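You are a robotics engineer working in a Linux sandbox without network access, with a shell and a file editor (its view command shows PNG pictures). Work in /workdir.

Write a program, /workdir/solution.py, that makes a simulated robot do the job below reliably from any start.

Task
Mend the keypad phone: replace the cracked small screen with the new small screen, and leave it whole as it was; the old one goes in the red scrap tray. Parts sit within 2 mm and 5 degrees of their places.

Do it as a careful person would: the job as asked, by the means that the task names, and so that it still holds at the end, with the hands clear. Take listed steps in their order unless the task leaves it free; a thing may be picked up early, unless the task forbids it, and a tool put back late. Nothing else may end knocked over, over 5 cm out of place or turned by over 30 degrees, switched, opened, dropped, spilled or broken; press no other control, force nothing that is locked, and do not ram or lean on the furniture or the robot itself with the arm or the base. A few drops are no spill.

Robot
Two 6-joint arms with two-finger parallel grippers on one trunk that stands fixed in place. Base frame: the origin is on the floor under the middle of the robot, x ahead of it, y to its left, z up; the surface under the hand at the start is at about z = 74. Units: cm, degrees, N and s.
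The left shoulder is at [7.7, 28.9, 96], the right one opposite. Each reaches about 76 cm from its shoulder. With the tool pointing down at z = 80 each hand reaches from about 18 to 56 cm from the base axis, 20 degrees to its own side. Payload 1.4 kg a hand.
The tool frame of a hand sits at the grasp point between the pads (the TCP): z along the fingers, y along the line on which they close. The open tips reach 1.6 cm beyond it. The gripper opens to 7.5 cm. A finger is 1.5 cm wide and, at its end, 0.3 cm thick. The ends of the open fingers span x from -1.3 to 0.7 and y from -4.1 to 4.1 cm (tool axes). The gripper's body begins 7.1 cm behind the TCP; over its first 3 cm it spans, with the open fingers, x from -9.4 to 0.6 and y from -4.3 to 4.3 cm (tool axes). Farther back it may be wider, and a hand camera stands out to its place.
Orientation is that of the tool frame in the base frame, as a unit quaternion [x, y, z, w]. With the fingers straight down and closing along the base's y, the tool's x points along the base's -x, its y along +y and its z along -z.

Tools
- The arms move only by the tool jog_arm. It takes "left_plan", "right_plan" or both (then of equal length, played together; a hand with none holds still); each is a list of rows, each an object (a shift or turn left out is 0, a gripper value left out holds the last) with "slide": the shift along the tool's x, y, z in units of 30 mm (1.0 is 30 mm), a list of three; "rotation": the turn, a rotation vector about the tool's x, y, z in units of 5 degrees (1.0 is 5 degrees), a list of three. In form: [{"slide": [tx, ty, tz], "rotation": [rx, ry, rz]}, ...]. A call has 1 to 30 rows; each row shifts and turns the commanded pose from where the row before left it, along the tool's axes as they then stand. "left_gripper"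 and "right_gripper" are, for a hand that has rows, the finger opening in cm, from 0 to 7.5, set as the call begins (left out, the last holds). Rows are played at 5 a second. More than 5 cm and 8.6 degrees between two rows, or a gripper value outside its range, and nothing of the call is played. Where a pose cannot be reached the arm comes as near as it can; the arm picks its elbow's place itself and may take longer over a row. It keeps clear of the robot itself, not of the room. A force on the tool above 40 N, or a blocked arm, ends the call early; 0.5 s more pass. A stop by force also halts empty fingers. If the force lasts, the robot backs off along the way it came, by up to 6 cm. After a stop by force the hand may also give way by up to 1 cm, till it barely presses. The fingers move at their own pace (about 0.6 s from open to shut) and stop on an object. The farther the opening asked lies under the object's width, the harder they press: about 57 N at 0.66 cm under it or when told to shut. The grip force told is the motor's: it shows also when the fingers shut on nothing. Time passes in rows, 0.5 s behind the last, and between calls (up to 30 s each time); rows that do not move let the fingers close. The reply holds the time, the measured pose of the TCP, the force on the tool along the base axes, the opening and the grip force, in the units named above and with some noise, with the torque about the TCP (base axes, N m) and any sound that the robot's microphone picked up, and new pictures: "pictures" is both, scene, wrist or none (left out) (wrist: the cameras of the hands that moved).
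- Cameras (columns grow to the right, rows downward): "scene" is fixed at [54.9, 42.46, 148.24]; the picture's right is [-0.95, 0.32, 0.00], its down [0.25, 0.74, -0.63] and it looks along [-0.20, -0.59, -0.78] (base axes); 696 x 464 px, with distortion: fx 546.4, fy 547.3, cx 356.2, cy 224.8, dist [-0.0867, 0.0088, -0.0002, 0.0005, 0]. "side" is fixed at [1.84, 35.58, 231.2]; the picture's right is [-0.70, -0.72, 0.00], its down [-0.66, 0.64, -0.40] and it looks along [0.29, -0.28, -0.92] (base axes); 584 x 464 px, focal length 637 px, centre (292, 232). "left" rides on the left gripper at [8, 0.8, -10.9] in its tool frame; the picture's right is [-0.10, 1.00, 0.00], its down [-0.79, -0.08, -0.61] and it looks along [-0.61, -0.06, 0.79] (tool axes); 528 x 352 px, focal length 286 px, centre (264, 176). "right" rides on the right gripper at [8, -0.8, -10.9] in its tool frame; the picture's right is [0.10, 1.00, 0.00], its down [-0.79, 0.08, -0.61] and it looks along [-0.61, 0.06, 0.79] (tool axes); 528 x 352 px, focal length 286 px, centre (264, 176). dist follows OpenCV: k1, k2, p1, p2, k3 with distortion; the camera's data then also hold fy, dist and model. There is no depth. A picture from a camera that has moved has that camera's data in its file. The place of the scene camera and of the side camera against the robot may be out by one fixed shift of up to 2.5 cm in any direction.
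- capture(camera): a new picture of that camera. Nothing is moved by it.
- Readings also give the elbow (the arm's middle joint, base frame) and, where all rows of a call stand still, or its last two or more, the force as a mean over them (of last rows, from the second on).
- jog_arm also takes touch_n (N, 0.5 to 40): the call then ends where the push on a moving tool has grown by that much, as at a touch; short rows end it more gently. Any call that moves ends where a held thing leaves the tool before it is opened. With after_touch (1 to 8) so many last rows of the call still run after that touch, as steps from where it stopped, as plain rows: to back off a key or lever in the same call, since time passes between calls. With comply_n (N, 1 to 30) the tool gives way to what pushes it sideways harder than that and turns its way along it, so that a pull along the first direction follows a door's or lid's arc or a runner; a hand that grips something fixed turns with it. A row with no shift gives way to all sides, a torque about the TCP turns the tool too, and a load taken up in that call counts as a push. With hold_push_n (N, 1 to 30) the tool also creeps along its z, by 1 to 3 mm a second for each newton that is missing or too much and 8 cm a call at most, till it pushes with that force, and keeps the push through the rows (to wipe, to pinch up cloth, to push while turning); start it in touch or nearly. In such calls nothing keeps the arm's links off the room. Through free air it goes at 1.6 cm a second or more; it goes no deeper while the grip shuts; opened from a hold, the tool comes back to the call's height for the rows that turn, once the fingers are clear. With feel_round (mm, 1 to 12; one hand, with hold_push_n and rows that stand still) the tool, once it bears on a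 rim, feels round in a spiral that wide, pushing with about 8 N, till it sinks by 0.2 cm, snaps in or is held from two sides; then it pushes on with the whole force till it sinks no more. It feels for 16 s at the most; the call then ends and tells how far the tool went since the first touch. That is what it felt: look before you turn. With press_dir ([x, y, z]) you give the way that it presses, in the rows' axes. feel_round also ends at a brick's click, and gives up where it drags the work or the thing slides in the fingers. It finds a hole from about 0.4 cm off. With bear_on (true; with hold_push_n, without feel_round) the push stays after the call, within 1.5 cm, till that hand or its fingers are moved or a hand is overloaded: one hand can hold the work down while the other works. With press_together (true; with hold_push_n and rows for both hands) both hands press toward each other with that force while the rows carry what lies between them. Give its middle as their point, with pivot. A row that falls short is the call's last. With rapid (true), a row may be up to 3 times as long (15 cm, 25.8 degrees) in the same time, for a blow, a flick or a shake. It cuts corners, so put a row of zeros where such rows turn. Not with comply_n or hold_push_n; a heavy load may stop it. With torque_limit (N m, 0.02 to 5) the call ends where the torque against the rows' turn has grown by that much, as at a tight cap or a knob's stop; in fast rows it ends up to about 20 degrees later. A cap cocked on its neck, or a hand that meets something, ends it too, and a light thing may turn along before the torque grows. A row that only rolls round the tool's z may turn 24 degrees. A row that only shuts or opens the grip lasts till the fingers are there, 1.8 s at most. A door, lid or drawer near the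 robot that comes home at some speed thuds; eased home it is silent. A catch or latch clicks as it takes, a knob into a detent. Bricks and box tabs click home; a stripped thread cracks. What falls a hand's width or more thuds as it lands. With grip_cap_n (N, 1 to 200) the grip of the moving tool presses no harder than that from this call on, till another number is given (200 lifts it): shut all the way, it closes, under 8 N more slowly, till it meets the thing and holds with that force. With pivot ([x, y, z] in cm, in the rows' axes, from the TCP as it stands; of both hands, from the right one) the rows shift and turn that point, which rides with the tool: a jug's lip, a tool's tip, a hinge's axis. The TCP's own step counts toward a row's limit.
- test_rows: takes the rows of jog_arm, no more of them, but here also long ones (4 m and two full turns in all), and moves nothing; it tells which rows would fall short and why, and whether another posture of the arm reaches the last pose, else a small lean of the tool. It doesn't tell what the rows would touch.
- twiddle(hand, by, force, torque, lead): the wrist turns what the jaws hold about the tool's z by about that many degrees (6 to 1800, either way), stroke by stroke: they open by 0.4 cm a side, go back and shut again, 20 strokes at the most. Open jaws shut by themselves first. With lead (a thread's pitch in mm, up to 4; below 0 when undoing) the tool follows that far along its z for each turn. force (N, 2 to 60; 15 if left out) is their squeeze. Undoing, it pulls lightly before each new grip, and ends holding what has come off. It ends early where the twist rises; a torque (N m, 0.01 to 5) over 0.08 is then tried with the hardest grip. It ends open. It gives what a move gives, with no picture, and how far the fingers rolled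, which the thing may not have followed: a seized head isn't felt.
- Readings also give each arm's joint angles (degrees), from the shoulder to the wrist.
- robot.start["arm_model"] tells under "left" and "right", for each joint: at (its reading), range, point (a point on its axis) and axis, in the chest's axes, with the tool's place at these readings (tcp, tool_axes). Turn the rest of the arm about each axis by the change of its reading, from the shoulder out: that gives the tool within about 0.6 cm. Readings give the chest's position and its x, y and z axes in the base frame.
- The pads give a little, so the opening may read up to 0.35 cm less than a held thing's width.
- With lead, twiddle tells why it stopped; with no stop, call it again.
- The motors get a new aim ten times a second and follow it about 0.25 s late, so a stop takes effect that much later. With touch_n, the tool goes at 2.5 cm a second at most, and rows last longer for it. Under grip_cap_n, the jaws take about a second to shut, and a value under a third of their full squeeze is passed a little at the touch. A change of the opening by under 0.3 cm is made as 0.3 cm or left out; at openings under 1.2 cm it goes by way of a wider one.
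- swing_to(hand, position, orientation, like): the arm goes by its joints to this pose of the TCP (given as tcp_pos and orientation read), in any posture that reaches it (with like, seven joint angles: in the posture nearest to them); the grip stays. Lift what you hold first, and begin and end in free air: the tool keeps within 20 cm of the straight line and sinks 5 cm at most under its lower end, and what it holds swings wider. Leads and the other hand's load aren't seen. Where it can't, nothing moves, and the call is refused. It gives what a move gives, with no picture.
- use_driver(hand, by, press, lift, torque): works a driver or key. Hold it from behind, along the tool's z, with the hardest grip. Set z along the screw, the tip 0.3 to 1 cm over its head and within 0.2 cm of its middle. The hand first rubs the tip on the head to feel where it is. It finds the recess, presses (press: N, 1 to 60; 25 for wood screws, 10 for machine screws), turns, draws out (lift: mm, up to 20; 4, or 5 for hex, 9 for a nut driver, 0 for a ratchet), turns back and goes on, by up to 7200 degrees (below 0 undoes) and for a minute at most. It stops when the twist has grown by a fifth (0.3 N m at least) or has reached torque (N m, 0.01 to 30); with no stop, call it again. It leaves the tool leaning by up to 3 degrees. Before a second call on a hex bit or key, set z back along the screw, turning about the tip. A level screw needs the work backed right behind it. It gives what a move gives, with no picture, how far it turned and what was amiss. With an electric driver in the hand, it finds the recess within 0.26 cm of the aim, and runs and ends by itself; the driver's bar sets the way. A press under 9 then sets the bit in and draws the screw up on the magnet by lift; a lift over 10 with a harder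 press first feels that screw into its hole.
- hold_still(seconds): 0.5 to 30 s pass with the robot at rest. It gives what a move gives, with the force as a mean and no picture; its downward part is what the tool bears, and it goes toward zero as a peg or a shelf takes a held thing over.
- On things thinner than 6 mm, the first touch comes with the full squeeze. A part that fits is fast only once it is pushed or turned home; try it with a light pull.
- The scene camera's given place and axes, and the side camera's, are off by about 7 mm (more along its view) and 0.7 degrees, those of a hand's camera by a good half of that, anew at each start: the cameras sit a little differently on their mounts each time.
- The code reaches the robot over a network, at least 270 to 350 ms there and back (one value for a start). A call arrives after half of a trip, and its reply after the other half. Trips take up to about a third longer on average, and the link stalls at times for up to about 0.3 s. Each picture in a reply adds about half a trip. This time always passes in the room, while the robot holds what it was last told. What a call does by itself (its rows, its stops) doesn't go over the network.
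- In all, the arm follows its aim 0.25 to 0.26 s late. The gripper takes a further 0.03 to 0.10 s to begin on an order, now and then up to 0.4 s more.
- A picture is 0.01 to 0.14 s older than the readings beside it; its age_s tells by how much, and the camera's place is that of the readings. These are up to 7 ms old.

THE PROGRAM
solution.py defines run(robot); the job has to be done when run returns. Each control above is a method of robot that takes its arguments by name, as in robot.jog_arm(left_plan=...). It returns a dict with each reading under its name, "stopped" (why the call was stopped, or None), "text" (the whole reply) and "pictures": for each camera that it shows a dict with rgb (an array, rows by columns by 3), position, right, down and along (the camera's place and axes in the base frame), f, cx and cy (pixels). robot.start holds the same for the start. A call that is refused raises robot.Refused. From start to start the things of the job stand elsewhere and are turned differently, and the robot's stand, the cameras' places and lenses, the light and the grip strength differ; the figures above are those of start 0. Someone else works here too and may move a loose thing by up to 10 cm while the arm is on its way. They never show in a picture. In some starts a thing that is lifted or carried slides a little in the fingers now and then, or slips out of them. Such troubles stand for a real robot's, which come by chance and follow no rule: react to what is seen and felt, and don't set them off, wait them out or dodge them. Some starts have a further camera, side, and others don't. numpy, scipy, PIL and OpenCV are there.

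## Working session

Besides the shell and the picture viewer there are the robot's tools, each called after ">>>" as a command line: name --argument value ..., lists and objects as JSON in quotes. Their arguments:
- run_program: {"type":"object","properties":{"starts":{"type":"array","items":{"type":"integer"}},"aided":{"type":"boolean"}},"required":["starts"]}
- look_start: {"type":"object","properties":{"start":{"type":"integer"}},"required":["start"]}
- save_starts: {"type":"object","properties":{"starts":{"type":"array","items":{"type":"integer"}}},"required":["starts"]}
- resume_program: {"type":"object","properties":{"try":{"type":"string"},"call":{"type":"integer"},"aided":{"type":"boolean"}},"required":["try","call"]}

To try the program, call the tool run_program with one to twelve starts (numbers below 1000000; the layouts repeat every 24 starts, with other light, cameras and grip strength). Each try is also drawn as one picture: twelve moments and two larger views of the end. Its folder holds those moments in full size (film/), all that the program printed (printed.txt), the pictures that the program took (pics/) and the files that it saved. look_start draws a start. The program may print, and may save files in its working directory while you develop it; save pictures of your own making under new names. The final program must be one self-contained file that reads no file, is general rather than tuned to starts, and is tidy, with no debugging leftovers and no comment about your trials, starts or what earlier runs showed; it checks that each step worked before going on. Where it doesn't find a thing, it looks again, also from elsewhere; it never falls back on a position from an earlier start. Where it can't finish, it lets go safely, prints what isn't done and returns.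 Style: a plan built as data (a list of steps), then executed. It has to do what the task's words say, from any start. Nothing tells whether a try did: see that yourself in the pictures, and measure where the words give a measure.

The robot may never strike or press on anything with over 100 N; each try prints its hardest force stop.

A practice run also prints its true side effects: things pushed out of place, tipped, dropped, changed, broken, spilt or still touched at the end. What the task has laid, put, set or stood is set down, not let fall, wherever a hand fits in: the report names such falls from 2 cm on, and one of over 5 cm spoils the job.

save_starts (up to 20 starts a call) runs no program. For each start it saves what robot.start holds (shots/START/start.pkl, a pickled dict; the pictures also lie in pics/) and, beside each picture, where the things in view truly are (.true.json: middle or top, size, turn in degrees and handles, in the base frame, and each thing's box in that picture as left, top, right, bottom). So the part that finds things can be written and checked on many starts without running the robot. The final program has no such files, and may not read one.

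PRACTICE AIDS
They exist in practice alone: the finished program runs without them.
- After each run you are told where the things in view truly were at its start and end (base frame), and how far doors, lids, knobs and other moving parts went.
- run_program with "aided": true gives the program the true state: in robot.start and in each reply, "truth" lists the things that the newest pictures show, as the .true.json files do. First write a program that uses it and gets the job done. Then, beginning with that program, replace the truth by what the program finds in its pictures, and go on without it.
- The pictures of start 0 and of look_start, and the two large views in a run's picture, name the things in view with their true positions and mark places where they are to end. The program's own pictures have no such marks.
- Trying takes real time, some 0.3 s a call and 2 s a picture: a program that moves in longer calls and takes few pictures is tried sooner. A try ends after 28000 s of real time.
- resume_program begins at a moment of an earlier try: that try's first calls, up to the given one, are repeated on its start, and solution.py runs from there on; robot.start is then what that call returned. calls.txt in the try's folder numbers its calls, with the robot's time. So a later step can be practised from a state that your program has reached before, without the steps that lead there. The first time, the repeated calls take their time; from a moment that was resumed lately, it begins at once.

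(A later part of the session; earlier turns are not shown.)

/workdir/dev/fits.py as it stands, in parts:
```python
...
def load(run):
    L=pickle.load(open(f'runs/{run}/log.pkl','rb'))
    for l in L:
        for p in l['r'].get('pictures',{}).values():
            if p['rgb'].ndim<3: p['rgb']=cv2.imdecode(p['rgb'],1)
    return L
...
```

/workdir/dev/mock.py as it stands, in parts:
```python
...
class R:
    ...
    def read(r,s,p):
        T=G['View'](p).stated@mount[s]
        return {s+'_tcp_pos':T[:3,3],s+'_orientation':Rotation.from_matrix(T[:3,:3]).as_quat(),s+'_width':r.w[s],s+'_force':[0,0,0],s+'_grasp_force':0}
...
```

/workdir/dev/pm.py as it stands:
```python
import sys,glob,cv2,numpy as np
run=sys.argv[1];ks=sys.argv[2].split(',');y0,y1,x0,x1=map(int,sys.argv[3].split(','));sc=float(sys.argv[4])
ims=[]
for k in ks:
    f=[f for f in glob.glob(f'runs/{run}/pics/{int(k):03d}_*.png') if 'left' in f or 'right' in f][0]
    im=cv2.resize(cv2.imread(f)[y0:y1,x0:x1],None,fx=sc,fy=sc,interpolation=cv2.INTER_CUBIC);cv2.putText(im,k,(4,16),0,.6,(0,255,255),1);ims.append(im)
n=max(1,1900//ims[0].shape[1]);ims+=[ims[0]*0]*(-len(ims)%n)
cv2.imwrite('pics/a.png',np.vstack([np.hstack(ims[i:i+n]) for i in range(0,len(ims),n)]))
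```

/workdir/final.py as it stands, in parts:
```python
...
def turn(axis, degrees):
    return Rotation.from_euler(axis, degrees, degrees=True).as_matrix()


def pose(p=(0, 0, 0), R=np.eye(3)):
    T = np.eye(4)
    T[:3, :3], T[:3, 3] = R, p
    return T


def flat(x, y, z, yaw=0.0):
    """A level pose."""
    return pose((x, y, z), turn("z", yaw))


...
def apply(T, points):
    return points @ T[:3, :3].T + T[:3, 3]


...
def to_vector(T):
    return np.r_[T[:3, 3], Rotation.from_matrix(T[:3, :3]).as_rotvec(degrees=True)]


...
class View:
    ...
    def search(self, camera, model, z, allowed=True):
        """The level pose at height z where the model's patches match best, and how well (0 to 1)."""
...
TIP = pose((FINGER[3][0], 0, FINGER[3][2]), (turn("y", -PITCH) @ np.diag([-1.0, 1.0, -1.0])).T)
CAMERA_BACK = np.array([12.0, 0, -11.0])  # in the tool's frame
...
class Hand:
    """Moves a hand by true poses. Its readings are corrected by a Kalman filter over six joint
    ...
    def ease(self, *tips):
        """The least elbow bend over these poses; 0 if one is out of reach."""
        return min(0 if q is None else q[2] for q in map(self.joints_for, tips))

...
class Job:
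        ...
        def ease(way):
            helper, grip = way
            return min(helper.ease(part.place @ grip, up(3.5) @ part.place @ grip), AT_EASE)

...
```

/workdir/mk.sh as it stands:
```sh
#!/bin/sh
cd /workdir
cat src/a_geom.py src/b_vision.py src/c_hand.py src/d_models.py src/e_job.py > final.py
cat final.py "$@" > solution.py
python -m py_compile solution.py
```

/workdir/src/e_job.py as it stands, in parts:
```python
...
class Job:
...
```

View /workdir/runs/037_start236/film.png

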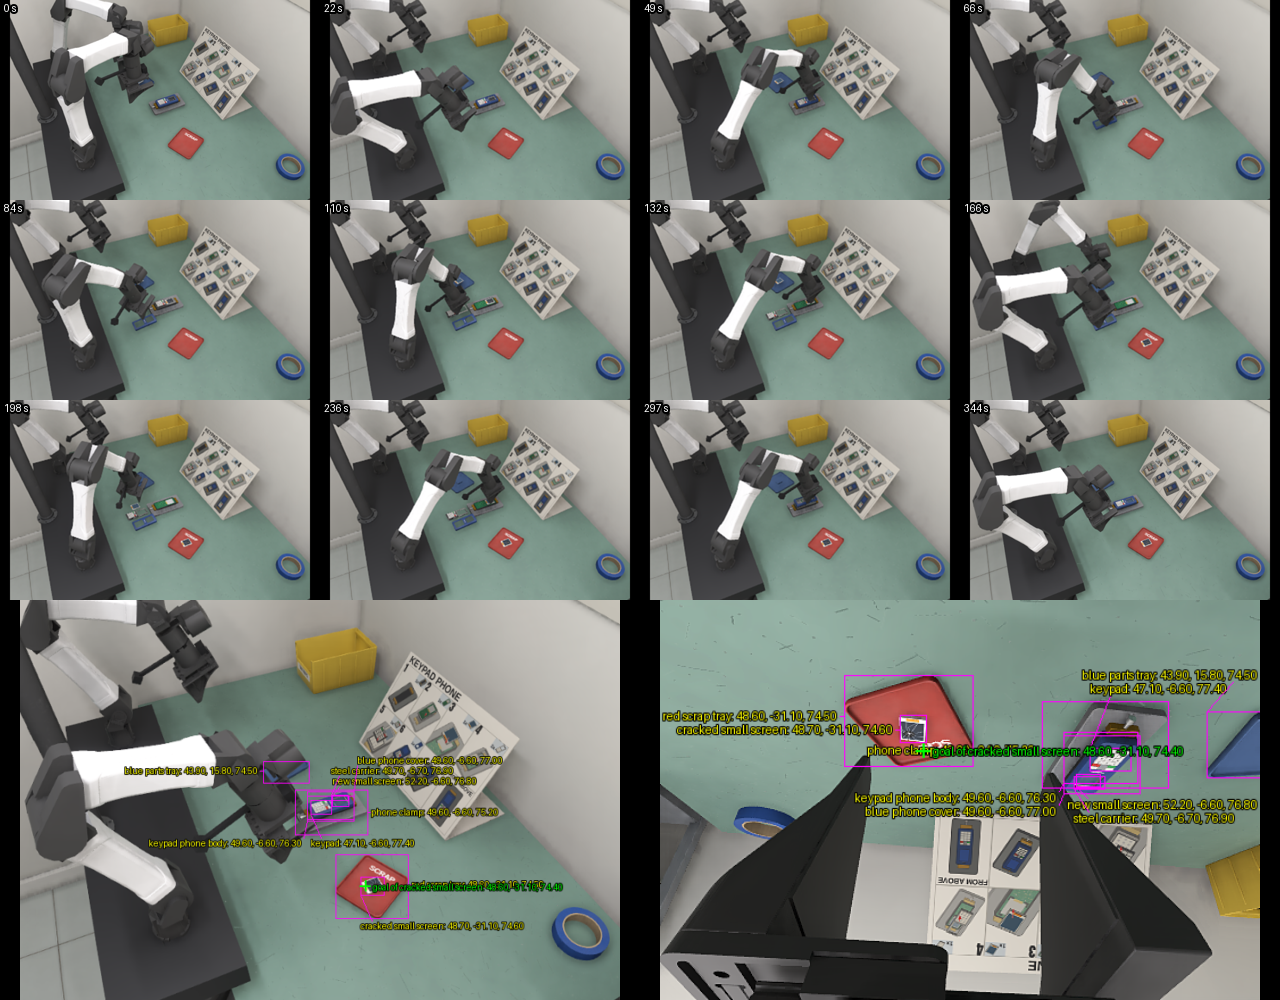

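```bash
cd /workdir && python dev/pm.py 037_start236 35,38,42,44,47,51,57,63 0,260,100,420 1.45; grep -n "TROUBLE" -B6 -A8 runs/037_start24[123]/trace.txt | cut -c1-200 | sed 's/runs.037_start//; s/.trace.txt//' | head -80
```

```text
241-82-#96 spot right cracked screen [34.75  1.   75.2  -6.  ]
241-83-#96 see cracked screen 0.97 tip [-0.85 -1.32  6.57 -0.68  0.57 46.52] at [35.09  1.6  74.43  0.86 -0.3   0.06] 
241-84-#96   framed 1.00
241-85-#96 see cracked screen 0.97 tip [-0.84 -1.34  6.49 -0.16  0.15 46.46] at [35.06  1.55 74.39  0.    0.    0.09] 
241-86-#96 identify cracked screen True need 0.8
241-87-#98 see cracked screen 0.20 tip [0.13 0.06 3.61 0.44 0.05 0.44] at [35.06  1.55 74.39  0.    0.    0.09] 
241:88:#98 !!TROUBLE the cracked screen is not where it was
241-89-#98 == find cracked screen right
241-90-#102 spot right cracked screen None
241-91-#104 spot right cracked screen [28. -2. 74.  6.]
241-92-#106 spot right cracked screen [27.75 -2.   74.    6.  ]
241-93-#106 see cracked screen 0.96 tip [-0.97 -1.4   6.47 -0.64  0.44 44.03] at [27.66 -2.19 74.24  0.74 -0.22  5.84] 
241-94-#106   framed 1.00
241-95-#106 see cracked screen 0.97 tip [-0.96 -1.42  6.4  -0.27  0.07 43.97] at [27.63 -2.27 74.23  0.    0.    5.94] 
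241-96-#106 identify cracked screen True need 0.8
--
242-89-#128 spot right new screen [34.5  1.5 74.  -6. ]
242-90-#128 see new screen 0.99 tip [-0.91 -1.84  6.79  0.13  0.34 48.95] at [34.58  1.51 74.06  0.04 -0.32 -1.34] 
242-91-#128   framed 1.00
242-92-#128 see new screen 1.00 tip [-0.93 -1.82  6.76  0.06  0.07 48.8 ] at [34.54  1.48 74.07 -0.   -0.   -1.22] 
242-93-#128 identify new screen True need 0.8
242-94-#130 see new screen 0.07 tip [-0.1   0.27  3.66  0.41  0.02  0.44] at [34.54  1.48 74.07 -0.   -0.   -1.22] 
242:95:#130 !!TROUBLE the new screen is not where it was
242-96-#130 == find new screen right
242-97-#134 spot right new screen [28.5   1.25 74.   -6.  ]
242-98-#143 spot right new screen [28.25  1.5  74.   -6.  ]
242-99-#143 see new screen 0.99 tip [-0.84 -1.91  6.65  0.09  0.11 51.52] at [28.3   1.5  74.06 -0.07 -0.13 -1.43] 
242-100-#143   framed 1.00
242-101-#143 see new screen 0.98 tip [-0.85 -1.9   6.64  0.04  0.03 51.45] at [28.29  1.51 74.07 -0.   -0.   -1.41] 
242-102-#143 identify new screen True need 0.8
242-103-#145 free [ 36.25 -20.5 ]
--
243-82-#106 spot right new screen [35.25 -0.25 75.2  -6.  ]
243-83-#106 see new screen 1.00 tip [-0.85 -1.65  6.67 -0.06  0.12 47.13] at [35.83  0.61 74.47  0.32 -0.43 -1.33] 
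243-84-#106   framed 1.00
243-85-#106 see new screen 1.00 tip [-0.87 -1.64  6.62  0.01 -0.24 46.96] at [35.74  0.53 74.42  0.   -0.   -1.18] 
243-86-#106 identify new screen True need 0.8
243-87-#108 see new screen 0.05 tip [-0.06  0.11  3.57  0.19  0.3   0.2 ] at [35.74  0.53 74.42  0.   -0.   -1.18] 
243:88:#108 !!TROUBLE the new screen is not where it was
243-89-#108 == find new screen right
243-90-#110 spot right new screen [31.25  3.   74.    0.  ]
243-91-#112 spot right new screen [31.  3. 74. -6.]
243-92-#112 see new screen 0.98 tip [-0.82 -1.64  6.41 -0.27  0.63 51.64] at [30.89  2.76 74.36  0.49 -0.36 -1.59] 
243-93-#112   framed 1.00
243-94-#112 see new screen 0.99 tip [-0.83 -1.63  6.34 -0.1   0.18 51.46] at [30.83  2.66 74.36  0.    0.   -1.38] 
243-95-#112 identify new screen True need 0.8
243-96-#114 free [ 36.25 -20.5 ]
```

View /workdir/pics/a.png

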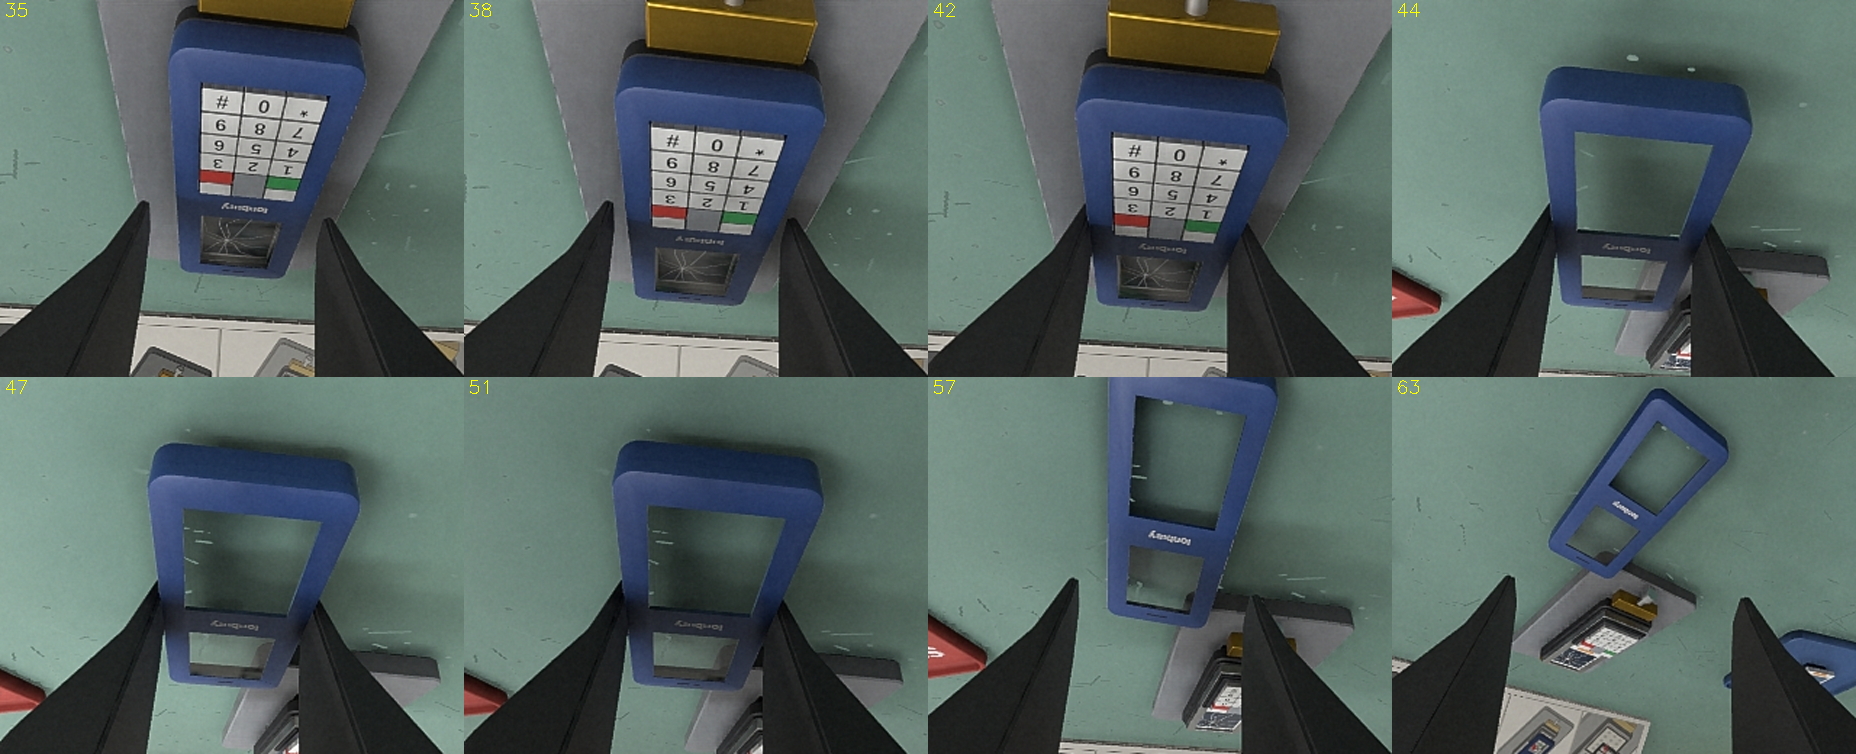

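```bash
cd /workdir && python - <<'E'
import pickle,numpy as np,glob,re
np.set_printoptions(precision=2,suppress=True,linewidth=170)
def show(run,side,a,b):
    L=pickle.load(open(f'runs/{run}/log.pkl','rb'))
    for i in range(a,b):
        l=L[i]; r=l['r']
        if l['call']=='capture': print(i+1,'pic'); continue
        print(i+1,len(l['kw'].get(side+'_plan',[])),{k:v for k,v in l['kw'].items() if 'plan' not in k},r[side+'_tcp_pos'],'cmd(before)',l['st'][side]['command'][:3,3],'F',r[side+'_force'],r[side+'_torque'],r[side+'_width'],r[side+'_grasp_force'],[t for t in r['text'].split('\n') if 'heard' in t])
show('037_start236','right',26,36)
print()
for f in sorted(glob.glob('runs/0[23]*/trace.txt')):
    T=open(f).read().split('\n')
    i=next((i for i,l in enumerate(T) if re.search('== pick .* cover',l)),None)
    if i is None: continue
    j=next(j for j in range(i,len(T)) if 'held cover' in T[j])
    tip=[re.search(r'tip/cover \[(.*?)\]',l)[1].split()[2] for l in T[i:j] if 'tip/cover' in l][-1]
    pops=[l.split()[0] for l in T[i:j+4] if 'pop' in l]
    g=[l for l in T[i:j] if 'grip' in l][-1]
    print(f.split('/')[1][-8:],T[i].split()[3][0],tip,re.search(r'\[(.*?)\]',T[j])[1].split()[2],g[:-5],pops,end=' | ')
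E
```

```text
27 5 {} [50.99, -6.87, 79.22] cmd(before) [51.05 -6.72 79.19] F [-0.5, -0.1, 0.5] [0.02, 0.05, 0.0] 5.76 0.1 []
28 pic
29 5 {} [50.92, -6.62, 77.9] cmd(before) [50.98 -6.6  77.99] F [-2.9, -0.7, 0.7] [0.01, 0.02, 0.03] 5.76 0.1 []
30 pic
31 7 {'grip_cap_n': 45, 'right_gripper': 0.0} [50.88, -6.62, 77.69] cmd(before) [50.95 -6.61 77.95] F [1.6, -0.1, -0.3] [0.02, 0.04, 0.05] 4.72 40.5 ['heard: pop']
32 4 {} [50.22, -6.96, 78.19] cmd(before) [50.89 -6.61 79.5 ] F [0.3, -0.5, -14.0] [0.07, -0.12, 0.02] 4.72 40.2 []
33 pic
34 12 {} [36.04, -13.63, 77.39] cmd(before) [ 35.34 -13.78  76.72] F [-0.1, -0.1, 0.3] [0.0, 0.07, 0.01] 4.72 38.8 []
35 pic
36 16 {'touch_n': 4} [35.9, -13.62, 76.19] cmd(before) [ 35.32 -13.79  74.29] F [0.1, -0.3, 0.4] [0.01, -0.04, -0.01] 4.72 39.0 []

_start31 l -0.02 0.02 #34 grip 4.69 ['#35'] | _start32 r 0.19 -0.1 #27 grip 4.68 ['#28'] | _start33 l 0.07 -0.05 #32 grip 4.69 ['#33'] | _start34 l 0.13 -0.12 #32 grip 4.67 ['#33'] | _start35 r 0. 0.04 #29 grip 4.68 ['#30'] | _start36 l 0.02 -0.02 #32 grip 4.69 ['#33'] | _start37 r 0.18 -0.18 #27 grip 4.68 ['#28'] | _start38 l -0.04 -0.02 #36 grip 4.69 ['#37'] | _start39 l 0.1 -0.09 #36 grip 4.69 ['#37'] | _start40 l -0.06 0.08 #32 grip 4.69 ['#33'] | _start41 l 0.02 0.09 #36 grip 4.69 ['#36'] | _start42 r 0.02 0.05 #27 grip 4.68 ['#28'] | _start44 r -0.04 0.1 #33 grip 4.69 ['#34'] | _start48 r 0.3 -0.02 #34 grip 4.69 ['#35'] | _start50 r 0.06 -0.05 #27 grip 4.68 ['#28'] | _start55 l 0.02 -0. #32 grip 4.67 ['#33'] | _start56 r 0.09 0.04 #45 grip 4.69 ['#46'] | _start57 l -0.03 0.03 #38 grip 4.68 ['#39'] | _start58 l 0.07 -0.11 #34 grip 4.68 ['#35'] | _start60 l -0.03 0.04 #32 grip 4.68 ['#33'] | _start61 r -0.02 0.07 #29 grip 4.67 ['#30'] | _start62 l 0.07 -0.07 #34 grip 4.68 ['#35'] | _start63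 l 0.09 -0.09 #34 grip 4.68 ['#35'] | _start64 l 0.01 -0.01 #32 grip 4.7 ['#33'] | _start68 r -0.02 0.09 #31 grip 4.69 ['#32'] | _start72 r -0. 0.04 #27 grip 4.69 ['#28'] | start104 r -0.05 0. #33 grip 4.67 ['#34'] | start105 l 0.11 -0.07 #43 grip 4.69 ['#44'] | start110 l -0.01 0.03 #40 grip 4.69 ['#41'] | start116 r 0.07 -0.07 #31 grip 4.68 ['#32'] | start118 r -0.04 0.03 #27 grip 4.67 ['#28'] | start123 r 0.02 -0. #27 grip 4.67 ['#28'] | start137 l -0.07 0.22 #32 grip 4.7 ['#32'] | start144 r -0.09 0.05 #27 grip 4.67 ['#28'] | start150 l -0.07 -0.03 #32 grip 4.69 ['#33'] | start177 l 0.1 0.04 #38 grip 4.68 ['#39'] | start189 l 0.1 -0.09 #34 grip 4.67 ['#35'] | _start59 r 0. 0.05 #29 grip 4.69 ['#30'] | start200 r 0.05 -0.03 #27 grip 4.67 ['#28'] | start201 l 0.02 -0. #34 grip 4.68 ['#35'] | start202 l -0.11 0.16 #36 grip 4.69 ['#37'] | start203 r 0.09 -0.1 #29 grip 4.68 ['#30'] | start204 l 0.13 -0.06 #32 grip 4.67 ['#33'] | start205 r 0.04 -0.01 #27 grip 4.68 ['#28'] | start206 l 0.02 0.08 #40 grip 4.69 ['#41'] | start207 l 0.09 -0.07 #38 grip 4.69 ['#39'] | start208 l 0.04 -0.02 #32 grip 4.69 ['#33'] | start209 l -0.06 0.06 #40 grip 4.68 ['#41'] | start210 r -0.02 0.04 #29 grip 4.67 ['#30'] | start211 l 0.1 -0.01 #38 grip 4.67 ['#39'] | start221 l -0.03 0.09 #46 grip 4.69 ['#47'] | start228 l -0.05 0.06 #32 grip 4.68 ['#33'] | start231 l 0.15 -0.01 #34 grip 4.68 ['#35'] | start235 l 0. 0.24 #34 grip 4.7 ['#35'] | start236 r -0.09 0.37 #31 grip 4.72 ['#31'] | start237 l 0.03 -0.02 #34 grip 4.67 ['#35'] | start238 r -0.05 0.24 #31 grip 4.69 ['#32'] | start239 l 0.04 -0.02 #32 grip 4.67 ['#33'] | start240 r 0.02 0.01 #27 grip 4.68 ['#28'] | start241 l 0. 0.05 #36 grip 4.67 ['#37'] | start242 r 0.02 -0.05 #29 grip 4.69 ['#30'] | start243 r 0.03 -0.03 #27 grip 4.68 ['#28']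 | start244 l 0.12 0. #34 grip 4.68 ['#35'] | start245 l -0.01 0.06 #39 grip 4.69 ['#40'] | start246 l 0.04 0.09 #36 grip 4.68 ['#37'] | start247 l 0.08 -0.1 #32 grip 4.68 ['#33'] | 
```

```bash
cd /workdir && python - <<'E'
import pickle,numpy as np,glob,re,collections
np.set_printoptions(precision=2,suppress=True,linewidth=170)
D=collections.defaultdict(list)
for f in sorted(glob.glob('runs/03[2367]*/log.pkl')):
    L=pickle.load(open(f,'rb'))
    for i,l in enumerate(L[:-1]):
        if 'grip_cap_n' in l['kw']:
            s='left' if 'left_plan' in l['kw'] else 'right'
            n=L[i+1]
            if n['call']!='jog_arm' or s+'_gripper' in n['kw']: continue
            p=next(k for k in range(i-1,0,-1) if L[k]['call']=='jog_arm')
            a,b=l['r'][s+'_tcp_pos'],n['r'][s+'_tcp_pos']
            D[round(l['r'][s+'_width'])].append((b[2]-a[2],n['r'][s+'_force'][2],a[2]-L[p]['r'][s+'_tcp_pos'][2]))
for k,v in D.items():
    v=np.array(v); print(k,len(v),'rise',np.sort(v[:,0])[:8],np.median(v[:,0]),'F',np.sort(v[:,1])[:5],'sink',np.sort(v[:,2])[:10],np.median(v[:,2]))
E
ls dev; grep -l test_rows dev/*.py
```

```text
5 81 rise [0.5  1.41 1.42 1.5  1.5  1.5  1.5  1.51] 1.6400000000000006 F [-14.   -1.9  -1.9  -1.9  -1.9] sink [-0.21 -0.19 -0.17 -0.12 -0.11 -0.1  -0.1  -0.1  -0.09 -0.08] -0.01999999999999602
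4 81 rise [0.92 0.93 0.93 0.95 0.96 0.97 0.97 0.98] 1.1299999999999955 F [-1.9 -1.8 -1.7 -1.7 -1.6] sink [-0.12 -0.08 -0.08 -0.07 -0.07 -0.07 -0.07 -0.07 -0.06 -0.06] -0.010000000000005116
3 119 rise [0.65 0.65 0.66 0.67 0.67 0.68 0.69 0.69] 0.789999999999992 F [-2.  -2.  -1.8 -1.7 -1.7] sink [-0.14 -0.11 -0.1  -0.1  -0.1  -0.1  -0.09 -0.09 -0.08 -0.08] -0.01999999999999602
D1.pkl
D2.pkl
D3.pkl
F.pkl
ba.py
bare.py
base0.py
bundle.py
cams.npy
cams.py
carrier.pkl
cedges.py
cedges2.py
cedges3.py
cedges4.py
collect.py
cols.npy
drop.py
e1.py
e2.py
e3.py
ease.py
ed.py
elbow.py
evalsearch.py
evalspot.py
evalspot.txt
evs2.py
evs3.py
far.pkl
film.py
final_024.py
final_before_tidy.py
fit1.py
fits.py
fric.py
ins.py
kin.py
like.py
lst.py
mock.py
mock_034_start212.txt
mock_034_start220.txt
mock_035_start230.txt
mock_035_start231.txt
mock_035_start235.txt
mock_log.pkl
mock_trace.txt
mont.py
moved.py
off.py
ortho.py
p_reach.py
p_settle.py
pm.py
replay.py
rng.py
shares.py
slide.py
spot_cover.pkl
spot_new_screen.pkl
spot_phone.pkl
spot_scrap_tray.pkl
spy.py
src_before_tidy
srch.py
still.py
t1.py
t10.py
t11.py
t12.py
t2.py
t3.py
t4.py
t5.py
t6.py
t7.py
t8.py
t9.py
teach.py
vis0.py
x0.py
x1.py
x2.py
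x3.py
x4.py
dev/p_reach.py
```

```bash
cd /workdir && cat dev/p_reach.py; ls runs/*/ -d | head -3; grep -l "body" runs/*/printed.txt runs/*/*.txt 2>/dev/null | sort -u | head; python - <<'E'
import pickle,numpy as np
np.set_printoptions(precision=1,suppress=True,linewidth=170)
for k in range(24):
    s=pickle.load(open(f'shots/{k}/start.pkl','rb'))
    print(k,np.array(s['chest position']),np.array(s['arm_model']['left']['point'][0]),np.array(s['arm_model']['right']['point'][0]),end=' | ' if k%2==0 else '\n')
print(s['arm_model']['left'])
E
```

```text
def run(robot):
    job = Job(robot)
    hand = job.hands[1]
    first = True
    for pitch in (0, 20):
      for z in (74.3, 79):
        out = []
        for y in range(-30, 21, 5):
            command = hand.command
            rows = []
            xs = list(range(42, 17, -1))
            for x in xs:
                goal = flat(x, y, z) @ pose(R=turn('y', pitch)) @ inv(TIP)
                v = to_vector(inv(command) @ goal)
                rows.append({'slide': list(v[:3] / 3), 'rotation': list(v[3:] / 5)})
                command = goal
            r = robot.test_rows(right_plan=rows)
            if first or y == 0 and z == 79: print(r); first = False
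            import re
            m = re.search(r'row[s]? (\d+)', r['text'])
            out.append((y, xs[int(m.group(1)) - 1] if m else None))
        print(pitch, z, out)
runs/003_start0/
runs/004_start0/
runs/005_start1/
runs/011_start0/trace.txt
runs/012_start0/printed.txt
0 [ 0. -0. 96.] [ 6.  30.  -4.1] [  6.  -30.   -4.1] | 1 [-0.  0. 96.] [ 6.  30.  -4.1] [  6.  -30.   -4.1]
2 [ 0.  0. 96.] [ 6.  30.  -4.1] [  6.  -30.   -4.1] | 3 [-0.  0. 96.] [ 6.  30.  -4.1] [  6.  -30.   -4.1]
4 [ 0.  0. 96.] [ 6.  30.  -4.1] [  6.  -30.   -4.1] | 5 [ 0. -0. 96.] [ 6.  30.  -4.1] [  6.  -30.   -4.1]
6 [-0.  0. 96.] [ 6.  30.  -4.1] [  6.  -30.   -4.1] | 7 [ 0.  0. 96.] [ 6.  30.  -4.1] [  6.  -30.   -4.1]
8 [-0.  0. 96.] [ 6.  30.  -4.1] [  6.  -30.   -4.1] | 9 [-0.  0. 96.] [ 6.  30.  -4.1] [  6.  -30.   -4.1]
10 [-0. -0. 96.] [ 6.  30.  -4.1] [  6.  -30.   -4.1] | 11 [-0. -0. 96.] [ 6.  30.  -4.1] [  6.  -30.   -4.1]
12 [-0.  0. 96.] [ 6.  30.  -4.1] [  6.  -30.   -4.1] | 13 [ 0.  0. 96.] [ 6.  30.  -4.1] [  6.  -30.   -4.1]
14 [-0. -0. 96.] [ 6.  30.  -4.1] [  6.  -30.   -4.1] | 15 [-0.  0. 96.] [ 6.  30.  -4.1] [  6.  -30.   -4.1]
16 [ 0. -0. 96.] [ 6.  30.  -4.1] [  6.  -30.   -4.1] | 17 [-0.  0. 96.] [ 6.  30.  -4.1] [  6.  -30.   -4.1]
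18 [-0.  0. 96.] [ 6.  30.  -4.1] [  6.  -30.   -4.1] | 19 [ 0. -0. 96.] [ 6.  30.  -4.1] [  6.  -30.   -4.1]
20 [ 0. -0. 96.] [ 6.  30.  -4.1] [  6.  -30.   -4.1] | 21 [-0.  0. 96.] [ 6.  30.  -4.1] [  6.  -30.   -4.1]
22 [-0.  0. 96.] [ 6.  30.  -4.1] [  6.  -30.   -4.1] | 23 [-0.  0. 96.] [ 6.  30.  -4.1] [  6.  -30.   -4.1]
{'at': [25.56, 6.32, 0.0, 96.93, 76.79, 89.77, 25.44], 'range': [[-148.0, 173.0], [-88.0, 118.0], [0.0, 0.0], [2.0, 175.0], [-88.0, 88.0], [2.0, 178.0], [-118.0, 118.0]], 'point': [[6.0, 30.0, -4.09], [7.8, 29.13, 0.0], [7.8, 29.13, 0.0], [10.42, 27.88, 26.24], [33.18, 17.0, 26.46], [36.74, 15.3, 19.06], [33.17, 16.99, 15.53]], 'axis': [[0.0, 0.0, -1.0], [0.4314, 0.9022, 0.0], [0.0, 0.0, 0.0], [0.4314, 0.9022, 0.0], [0.4314, 0.9022, 0.0], [0.9022, -0.4314, -0.0007], [0.0024, 0.0033, 1.0]], 'slides': [False, False, False, False, False, False, False], 'tcp': [28.74, 16.96, 2.44], 'tool_axes': [[-1.0, 0.0021, 0.0024], [0.0021, 1.0, -0.0033], [-0.0024, -0.0033, -1.0]]}
```

```bash
cd /workdir && cut -c1-900 runs/012_start0/printed.txt | head -30; cat > dev/p_body.py <<'E'

def run(robot):
    import re, pickle
    job = Job(robot)
    hand = job.hands[0]
    out = []
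    for lean, zs, yaws in ((0, (74.4, 78, 82, 86, 90, 94), (-50, -25, 0)), (20, (74.4, 78, 82), (-20, 0, 20)), (35, (74.4, 78, 82), (-20, 0, 20))):
      for z in zs:
        for yaw in yaws:
          line = []
          for y in (-4, 4, 12, 20, 28):
            command, rows, xs, goals = hand.command, [], list(range(38, 13, -1)), []
            for x in xs:
                goal = flat(x, y, z, yaw) @ pose(R=turn('y', lean)) @ inv(TIP)
                v = to_vector(inv(command) @ goal)
                rows.append({'slide': list(v[:3] / 3), 'rotation': list(v[3:] / 5)})
                command = goal; goals.append(goal)
            try: text = robot.test_rows(left_plan=rows)['text']
            except robot.Refused as e: text = 'refused row 1 ' + str(e)
            m = re.search(r'row[s]? (\d+)', text)
            out.append((lean, z, yaw, y, xs[int(m.group(1)) - 1] if m else None, text))
    pickle.dump(out, open('body.pkl', 'wb'))
    print(out[0][-1][:400])
E
./mk.sh dev/p_body.py
```

```text
{'stopped': None, 'text': "right hand would fall short: row 13, 14, 15, 16, 17, 18, 19, 20, 21, 22, 23, 24, 25 (row 13: the arm would meet the robot's body; short by 0.4 cm and 0.0 degrees; no clear posture reaches the last pose from here)", 'right hand would fall short': "row 13, 14, 15, 16, 17, 18, 19, 20, 21, 22, 23, 24, 25 (row 13: the arm would meet the robot's body; short by 0.4 cm and 0.0 degrees; no clear posture reaches the last pose from here)", 'pictures': {}}
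0 74.3 [(-30, 30), (-25, 30), (-20, 30), (-15, 30), (-10, 30), (-5, 30), (0, 31), (5, 42), (10, 42), (15, 42), (20, 42)]
{'stopped': None, 'text': 'right hand would fall short: row 6, 7, 8, 9, 10, 11, 12, 13, 14, 15, 16, 17, 18, 19, 20, 21, 22, 23, 24, 25 (row 6: the arm would meet the other arm; short by 0.8 cm and 0.0 degrees; no clear posture reaches the last pose from here; it does with the tool turned by [0.0, 15.0, 0.0] degrees about the base axes)', 'right hand would fall short': 'row 6, 7, 8, 9, 10, 11, 12, 13, 14, 15, 16, 17, 18, 19, 20, 21, 22, 23, 24, 25 (row 6: the arm would meet the other arm; short by 0.8 cm and 0.0 degrees; no clear posture reaches the last pose from here; it does with the tool turned by [0.0, 15.0, 0.0] degrees about the base axes)', 'pictures': {}}
0 79 [(-30, 23), (-25, 23), (-20, 21), (-15, 18), (-10, 18), (-5, 18), (0, 37), (5, 42), (10, 42), (15, 42), (20, 42)]
20 74.3 [(-30, 19), (-25, 19), (-20, 18), (-15, None), (-10, None), (-5, None), (0, None), (5, 42), (10, 42), (15, 42), (20, 42)]
{'stopped': None, 'text': 'right hand would fall short: row 16, 17, 18, 19, 20, 21, 22, 23, 24, 25 (row 16: the arm would meet the other arm; short by 0.9 cm and 0.0 degrees; another posture of the arm reaches the last pose)', 'right hand would fall short': 'row 16, 17, 18, 19, 20, 21, 22, 23, 24, 25 (row 16: the arm would meet the other arm; short by 0.9 cm and 0.0 degrees; another posture of the arm reaches the last pose)', 'pictures': {}}
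20 79 [(-30, 21), (-25, 20), (-20, None), (-15, None), (-10, None), (-5, None), (0, 27), (5, 42), (10, 42), (15, 42), (20, 42)]
```

>>> run_program --starts '[0]'

```text
start 0: the program ran to its end; ended at 69 s after 180 calls; force stops 0; side effects: none; picture: runs/038_start0/film.png
truly, at the start (base frame, cm): new small screen middle [45.9, 14.4, 75.3], turned -119.0 degrees; steel carrier middle [51.0, -6.0, 76.9], turned -90.0 degrees; keypad middle [48.4, -6.0, 77.4], turned -90.0 degrees; keypad phone body middle [51.0, -6.0, 76.3], turned -90.0 degrees; blue phone cover middle [51.0, -6.0, 77.0], turned -90.0 degrees; cracked small screen middle [53.6, -6.0, 76.8], turned -90.0 degrees; red scrap tray top [51.7, -27.1, 74.4], turned -114.0 degrees; blue parts tray middle [45.9, 14.4, 74.5], turned -119.0 degrees; red scrap tray middle [51.7, -27.1, 74.5], turned -114.0 degrees; phone clamp middle [51.0, -6.0, 75.2], turned -90.0 degrees
truly, at the end (base frame, cm): new small screen middle [45.9, 14.4, 75.3], turned -119.0 degrees; steel carrier middle [51.0, -6.0, 76.9], turned -90.0 degrees; keypad middle [48.4, -6.0, 77.4], turned -90.0 degrees; keypad phone body middle [51.0, -6.0, 76.3], turned -90.0 degrees; blue phone cover middle [51.0, -6.0, 77.0], turned -90.0 degrees; cracked small screen middle [53.6, -6.0, 76.8], turned -90.0 degrees; red scrap tray top [51.7, -27.1, 74.4], turned -114.0 degrees; blue parts tray middle [45.9, 14.4, 74.5], turned -119.0 degrees; red scrap tray middle [51.7, -27.1, 74.5], turned -114.0 degrees; phone clamp middle [51.0, -6.0, 75.2], turned -90.0 degrees
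left hand would fall short: row 14, 15, 16, 17, 18, 19, 20, 21, 22, 23, 24, 25 (row 14: the arm would meet the robot's body; short by 0.7 cm and 0.0 degrees; no clear posture reaches the last pose from here)
```

```bash
cd /workdir && cp final_v034.py solution.py && cat > dev/body.py <<'E'
import pickle,re,numpy as np,itertools
G={};exec(open('final.py').read(),G);globals().update(G)
np.set_printoptions(precision=1,suppress=True,linewidth=170)
out=pickle.load(open('runs/038_start0/body.pkl','rb'))
st=pickle.load(open('shots/0/start.pkl','rb'))
class R: start=st
h=Hand(R,'left')
for key,g in itertools.groupby(out,lambda o:o[:3]):
    s=''
    for lean,z,yaw,y,x,text in g:
        why=re.search(r'row \d+: (.*?);',text); why=why[1] if why else ''
        w={"the arm would meet the robot's body":'B','the arm would meet the other arm':'O'}.get(why,why[-14:])
        mine=next((xx for xx in range(38,13,-1) if not h.ease(flat(xx,y,z,yaw)@pose(R=turn('y',lean)))),None)
        c=apply(flat(x or 0,y,z,yaw)@pose(R=turn('y',lean))@inv(TIP),CAMERA_BACK)
        s+=' %3s%s/%2s'%(x or '-',w[:6],mine or '-')+(' c(%4.1f %4.1f %5.1f)'%tuple(c) if w=='B' else ' '*19)
    print('%2d %4.1f %3d'%key,s)
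E
python dev/body.py
```

```text
 0 74.4 -50   25B/26 c(15.1  7.9  81.5)  25B/26 c(15.1 15.9  81.5)  25B/26 c(15.1 23.9  81.5)  25B/26 c(15.1 31.9  81.5)  25B/26 c(15.1 39.9  81.5)
 0 74.4 -25   29B/31 c(15.0  2.5  81.5)  29B/31 c(15.0 10.5  81.5)  28B/31 c(14.0 18.5  81.5)  29B/31 c(15.0 26.5  81.5)  29B/31 c(15.0 34.5  81.5)
 0 74.4   0   30B/32 c(14.5 -4.0  81.5)  30B/32 c(14.5  4.0  81.5)  30B/32 c(14.5 12.0  81.5)  30B/32 c(14.5 20.0  81.5)  30B/32 c(14.5 28.0  81.5)
 0 78.0 -50   23B/26 c(13.1  7.9  85.1)  23B/26 c(13.1 15.9  85.1)  23B/26 c(13.1 23.9  85.1)  23B/26 c(13.1 31.9  85.1)  23B/26 c(13.1 39.9  85.1)
 0 78.0 -25   25B/31 c(11.0  2.5  85.1)  25B/31 c(11.0 10.5  85.1)  25B/31 c(11.0 18.5  85.1)  26B/31 c(12.0 26.5  85.1)  27B/31 c(13.0 34.5  85.1)
 0 78.0   0   24B/32 c( 8.5 -4.0  85.1)  28B/32 c(12.5  4.0  85.1)  28B/32 c(12.5 12.0  85.1)  28B/32 c(12.5 20.0  85.1)  26B/32 c(10.5 28.0  85.1)
 0 82.0 -50   21B/ - c(11.1  7.9  89.1)  21B/ - c(11.1 15.9  89.1)  21B/ - c(11.1 23.9  89.1)  21B/14 c(11.1 31.9  89.1)  21B/16 c(11.1 39.9  89.1)
 0 82.0 -25   19B/ - c( 5.0  2.5  89.1)  19B/ - c( 5.0 10.5  89.1)  19B/ - c( 5.0 18.5  89.1)  22B/ - c( 8.0 26.5  89.1)  20B/18 c( 6.0 34.5  89.1)
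 0 82.0   0   17B/ - c( 1.5 -4.0  89.1)  17B/ - c( 1.5  4.0  89.1)  17B/ - c( 1.5 12.0  89.1)  17B/ - c( 1.5 20.0  89.1)  25B/19 c( 9.5 28.0  89.1)
 0 86.0 -50   17B/ - c( 7.1  7.9  93.1)  17B/ - c( 7.1 15.9  93.1)  17B/ - c( 7.1 23.9  93.1)  20B/ - c(10.1 31.9  93.1)  18B/ - c( 8.1 39.9  93.1)
 0 86.0 -25   16B/ - c( 2.0  2.5  93.1)  15B/ - c( 1.0 10.5  93.1)  15B/ - c( 1.0 18.5  93.1)  24B/ - c(10.0 26.5  93.1)  22B/ - c( 8.0 34.5  93.1)
 0 86.0   0   15B/ - c(-0.5 -4.0  93.1)  14B/ - c(-1.5  4.0  93.1)   -/ -                     14B/ - c(-1.5 20.0  93.1)  26B/ - c(10.5 28.0  93.1)
 0 90.0 -50    -/ -                      -/ -                      -/ -                     20B/ - c(10.1 31.9  97.1)  17B/ - c( 7.1 39.9  97.1)
 0 90.0 -25    -/ -                      -/ -                      -/ -                     22B/ - c( 8.0 26.5  97.1)  21B/ - c( 7.0 34.5  97.1)
 0 90.0   0    -/ -                      -/ -                      -/ -                      -/ -                     25B/ - c( 9.5 28.0  97.1)
 0 94.0 -50    -/ -                      -/ -                      -/ -                     17B/ - c( 7.1 31.9 101.1)  15B/ - c( 5.1 39.9 101.1)
 0 94.0 -25    -/ -                      -/ -                      -/ -                      -/ -                     18B/ - c( 4.0 34.5 101.1)
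 0 94.0   0    -/ -                      -/ -                      -/ -                      -/ -                     21B/ - c( 5.5 28.0 101.1)
20 74.4 -20   18B/ - c( 6.6  0.1  86.3)  18B/ - c( 6.6  8.1  86.3)  18B/ - c( 6.6 16.1  86.3)  19B/ - c( 7.6 24.1  86.3)  19B/16 c( 7.6 32.1  86.3)
20 74.4   0   16B/ - c( 3.9 -4.0  86.3)  16B/ - c( 3.9  4.0  86.3)  16B/ - c( 3.9 12.0  86.3)  19B/ - c( 6.9 20.0  86.3)  20B/16 c( 7.9 28.0  86.3)
20 74.4  20   18B/ - c( 6.6 -8.1  86.3)  18B/ - c( 6.6 -0.1  86.3)  18B/ - c( 6.6  7.9  86.3)  18B/ - c( 6.6 15.9  86.3)  20B/16 c( 8.6 23.9  86.3)
20 78.0 -20   18B/ - c( 6.6  0.1  89.9)  18B/ - c( 6.6  8.1  89.9)  18B/ - c( 6.6 16.1  89.9)  18B/ - c( 6.6 24.1  89.9)  19B/14 c( 7.6 32.1  89.9)
20 78.0   0   16B/ - c( 3.9 -4.0  89.9)  16B/ - c( 3.9  4.0  89.9)  16B/ - c( 3.9 12.0  89.9)  16B/ - c( 3.9 20.0  89.9)  20B/14 c( 7.9 28.0  89.9)
20 78.0  20   18B/ - c( 6.6 -8.1  89.9)  18B/ - c( 6.6 -0.1  89.9)  18B/ - c( 6.6  7.9  89.9)  18B/ - c( 6.6 15.9  89.9)  18B/14 c( 6.6 23.9  89.9)
20 82.0 -20   18B/ - c( 6.6  0.1  93.9)  18B/ - c( 6.6  8.1  93.9)  18B/ - c( 6.6 16.1  93.9)  19B/ - c( 7.6 24.1  93.9)  21B/ - c( 9.6 32.1  93.9)
20 82.0   0   16B/ - c( 3.9 -4.0  93.9)  16B/ - c( 3.9  4.0  93.9)  16B/ - c( 3.9 12.0  93.9)  16B/ - c( 3.9 20.0  93.9)  22B/ - c( 9.9 28.0  93.9)
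20 82.0  20   18B/ - c( 6.6 -8.1  93.9)  18B/ - c( 6.6 -0.1  93.9)  18B/ - c( 6.6  7.9  93.9)  18B/ - c( 6.6 15.9  93.9)  21B/ - c( 9.6 23.9  93.9)
35 74.4 -20   38 the s/38                     17B/ - c( 8.9  7.0  89.1)  17B/ - c( 8.9 15.0  89.1)  17B/ - c( 8.9 23.0  89.1)  17B/ - c( 8.9 31.0  89.1)
35 74.4   0   38 the s/38                     15B/ - c( 6.4  4.0  89.1)  15B/ - c( 6.4 12.0  89.1)  15B/ - c( 6.4 20.0  89.1)  16B/ - c( 7.4 28.0  89.1)
35 74.4  20   17B/ - c( 8.9 -7.0  89.1)  17B/ - c( 8.9  1.0  89.1)  17B/ - c( 8.9  9.0  89.1)  17B/ - c( 8.9 17.0  89.1)  17B/ - c( 8.9 25.0  89.1)
35 78.0 -20   38 the s/38                     17B/ - c( 8.9  7.0  92.7)  17B/ - c( 8.9 15.0  92.7)  17B/ - c( 8.9 23.0  92.7)  17B/ - c( 8.9 31.0  92.7)
35 78.0   0   38 the s/38                     16B/ - c( 7.4  4.0  92.7)  16B/ - c( 7.4 12.0  92.7)  16B/ - c( 7.4 20.0  92.7)  18B/ - c( 9.4 28.0  92.7)
35 78.0  20   17B/ - c( 8.9 -7.0  92.7)  17B/ - c( 8.9  1.0  92.7)  17B/ - c( 8.9  9.0  92.7)  17B/ - c( 8.9 17.0  92.7)  17B/ - c( 8.9 25.0  92.7)
35 82.0 -20   38 the s/38                     17B/ - c( 8.9  7.0  96.7)  17B/ - c( 8.9 15.0  96.7)  17B/ - c( 8.9 23.0  96.7)  18B/ - c( 9.9 31.0  96.7)
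35 82.0   0   38 the s/38                     16B/ - c( 7.4  4.0  96.7)  16B/ - c( 7.4 12.0  96.7)  16B/ - c( 7.4 20.0  96.7)  18B/ - c( 9.4 28.0  96.7)
35 82.0  20   17B/ - c( 8.9 -7.0  96.7)  17B/ - c( 8.9  1.0  96.7)  17B/ - c( 8.9  9.0  96.7)  17B/ - c( 8.9 17.0  96.7)  18B/ - c( 9.9 25.0  96.7)
```

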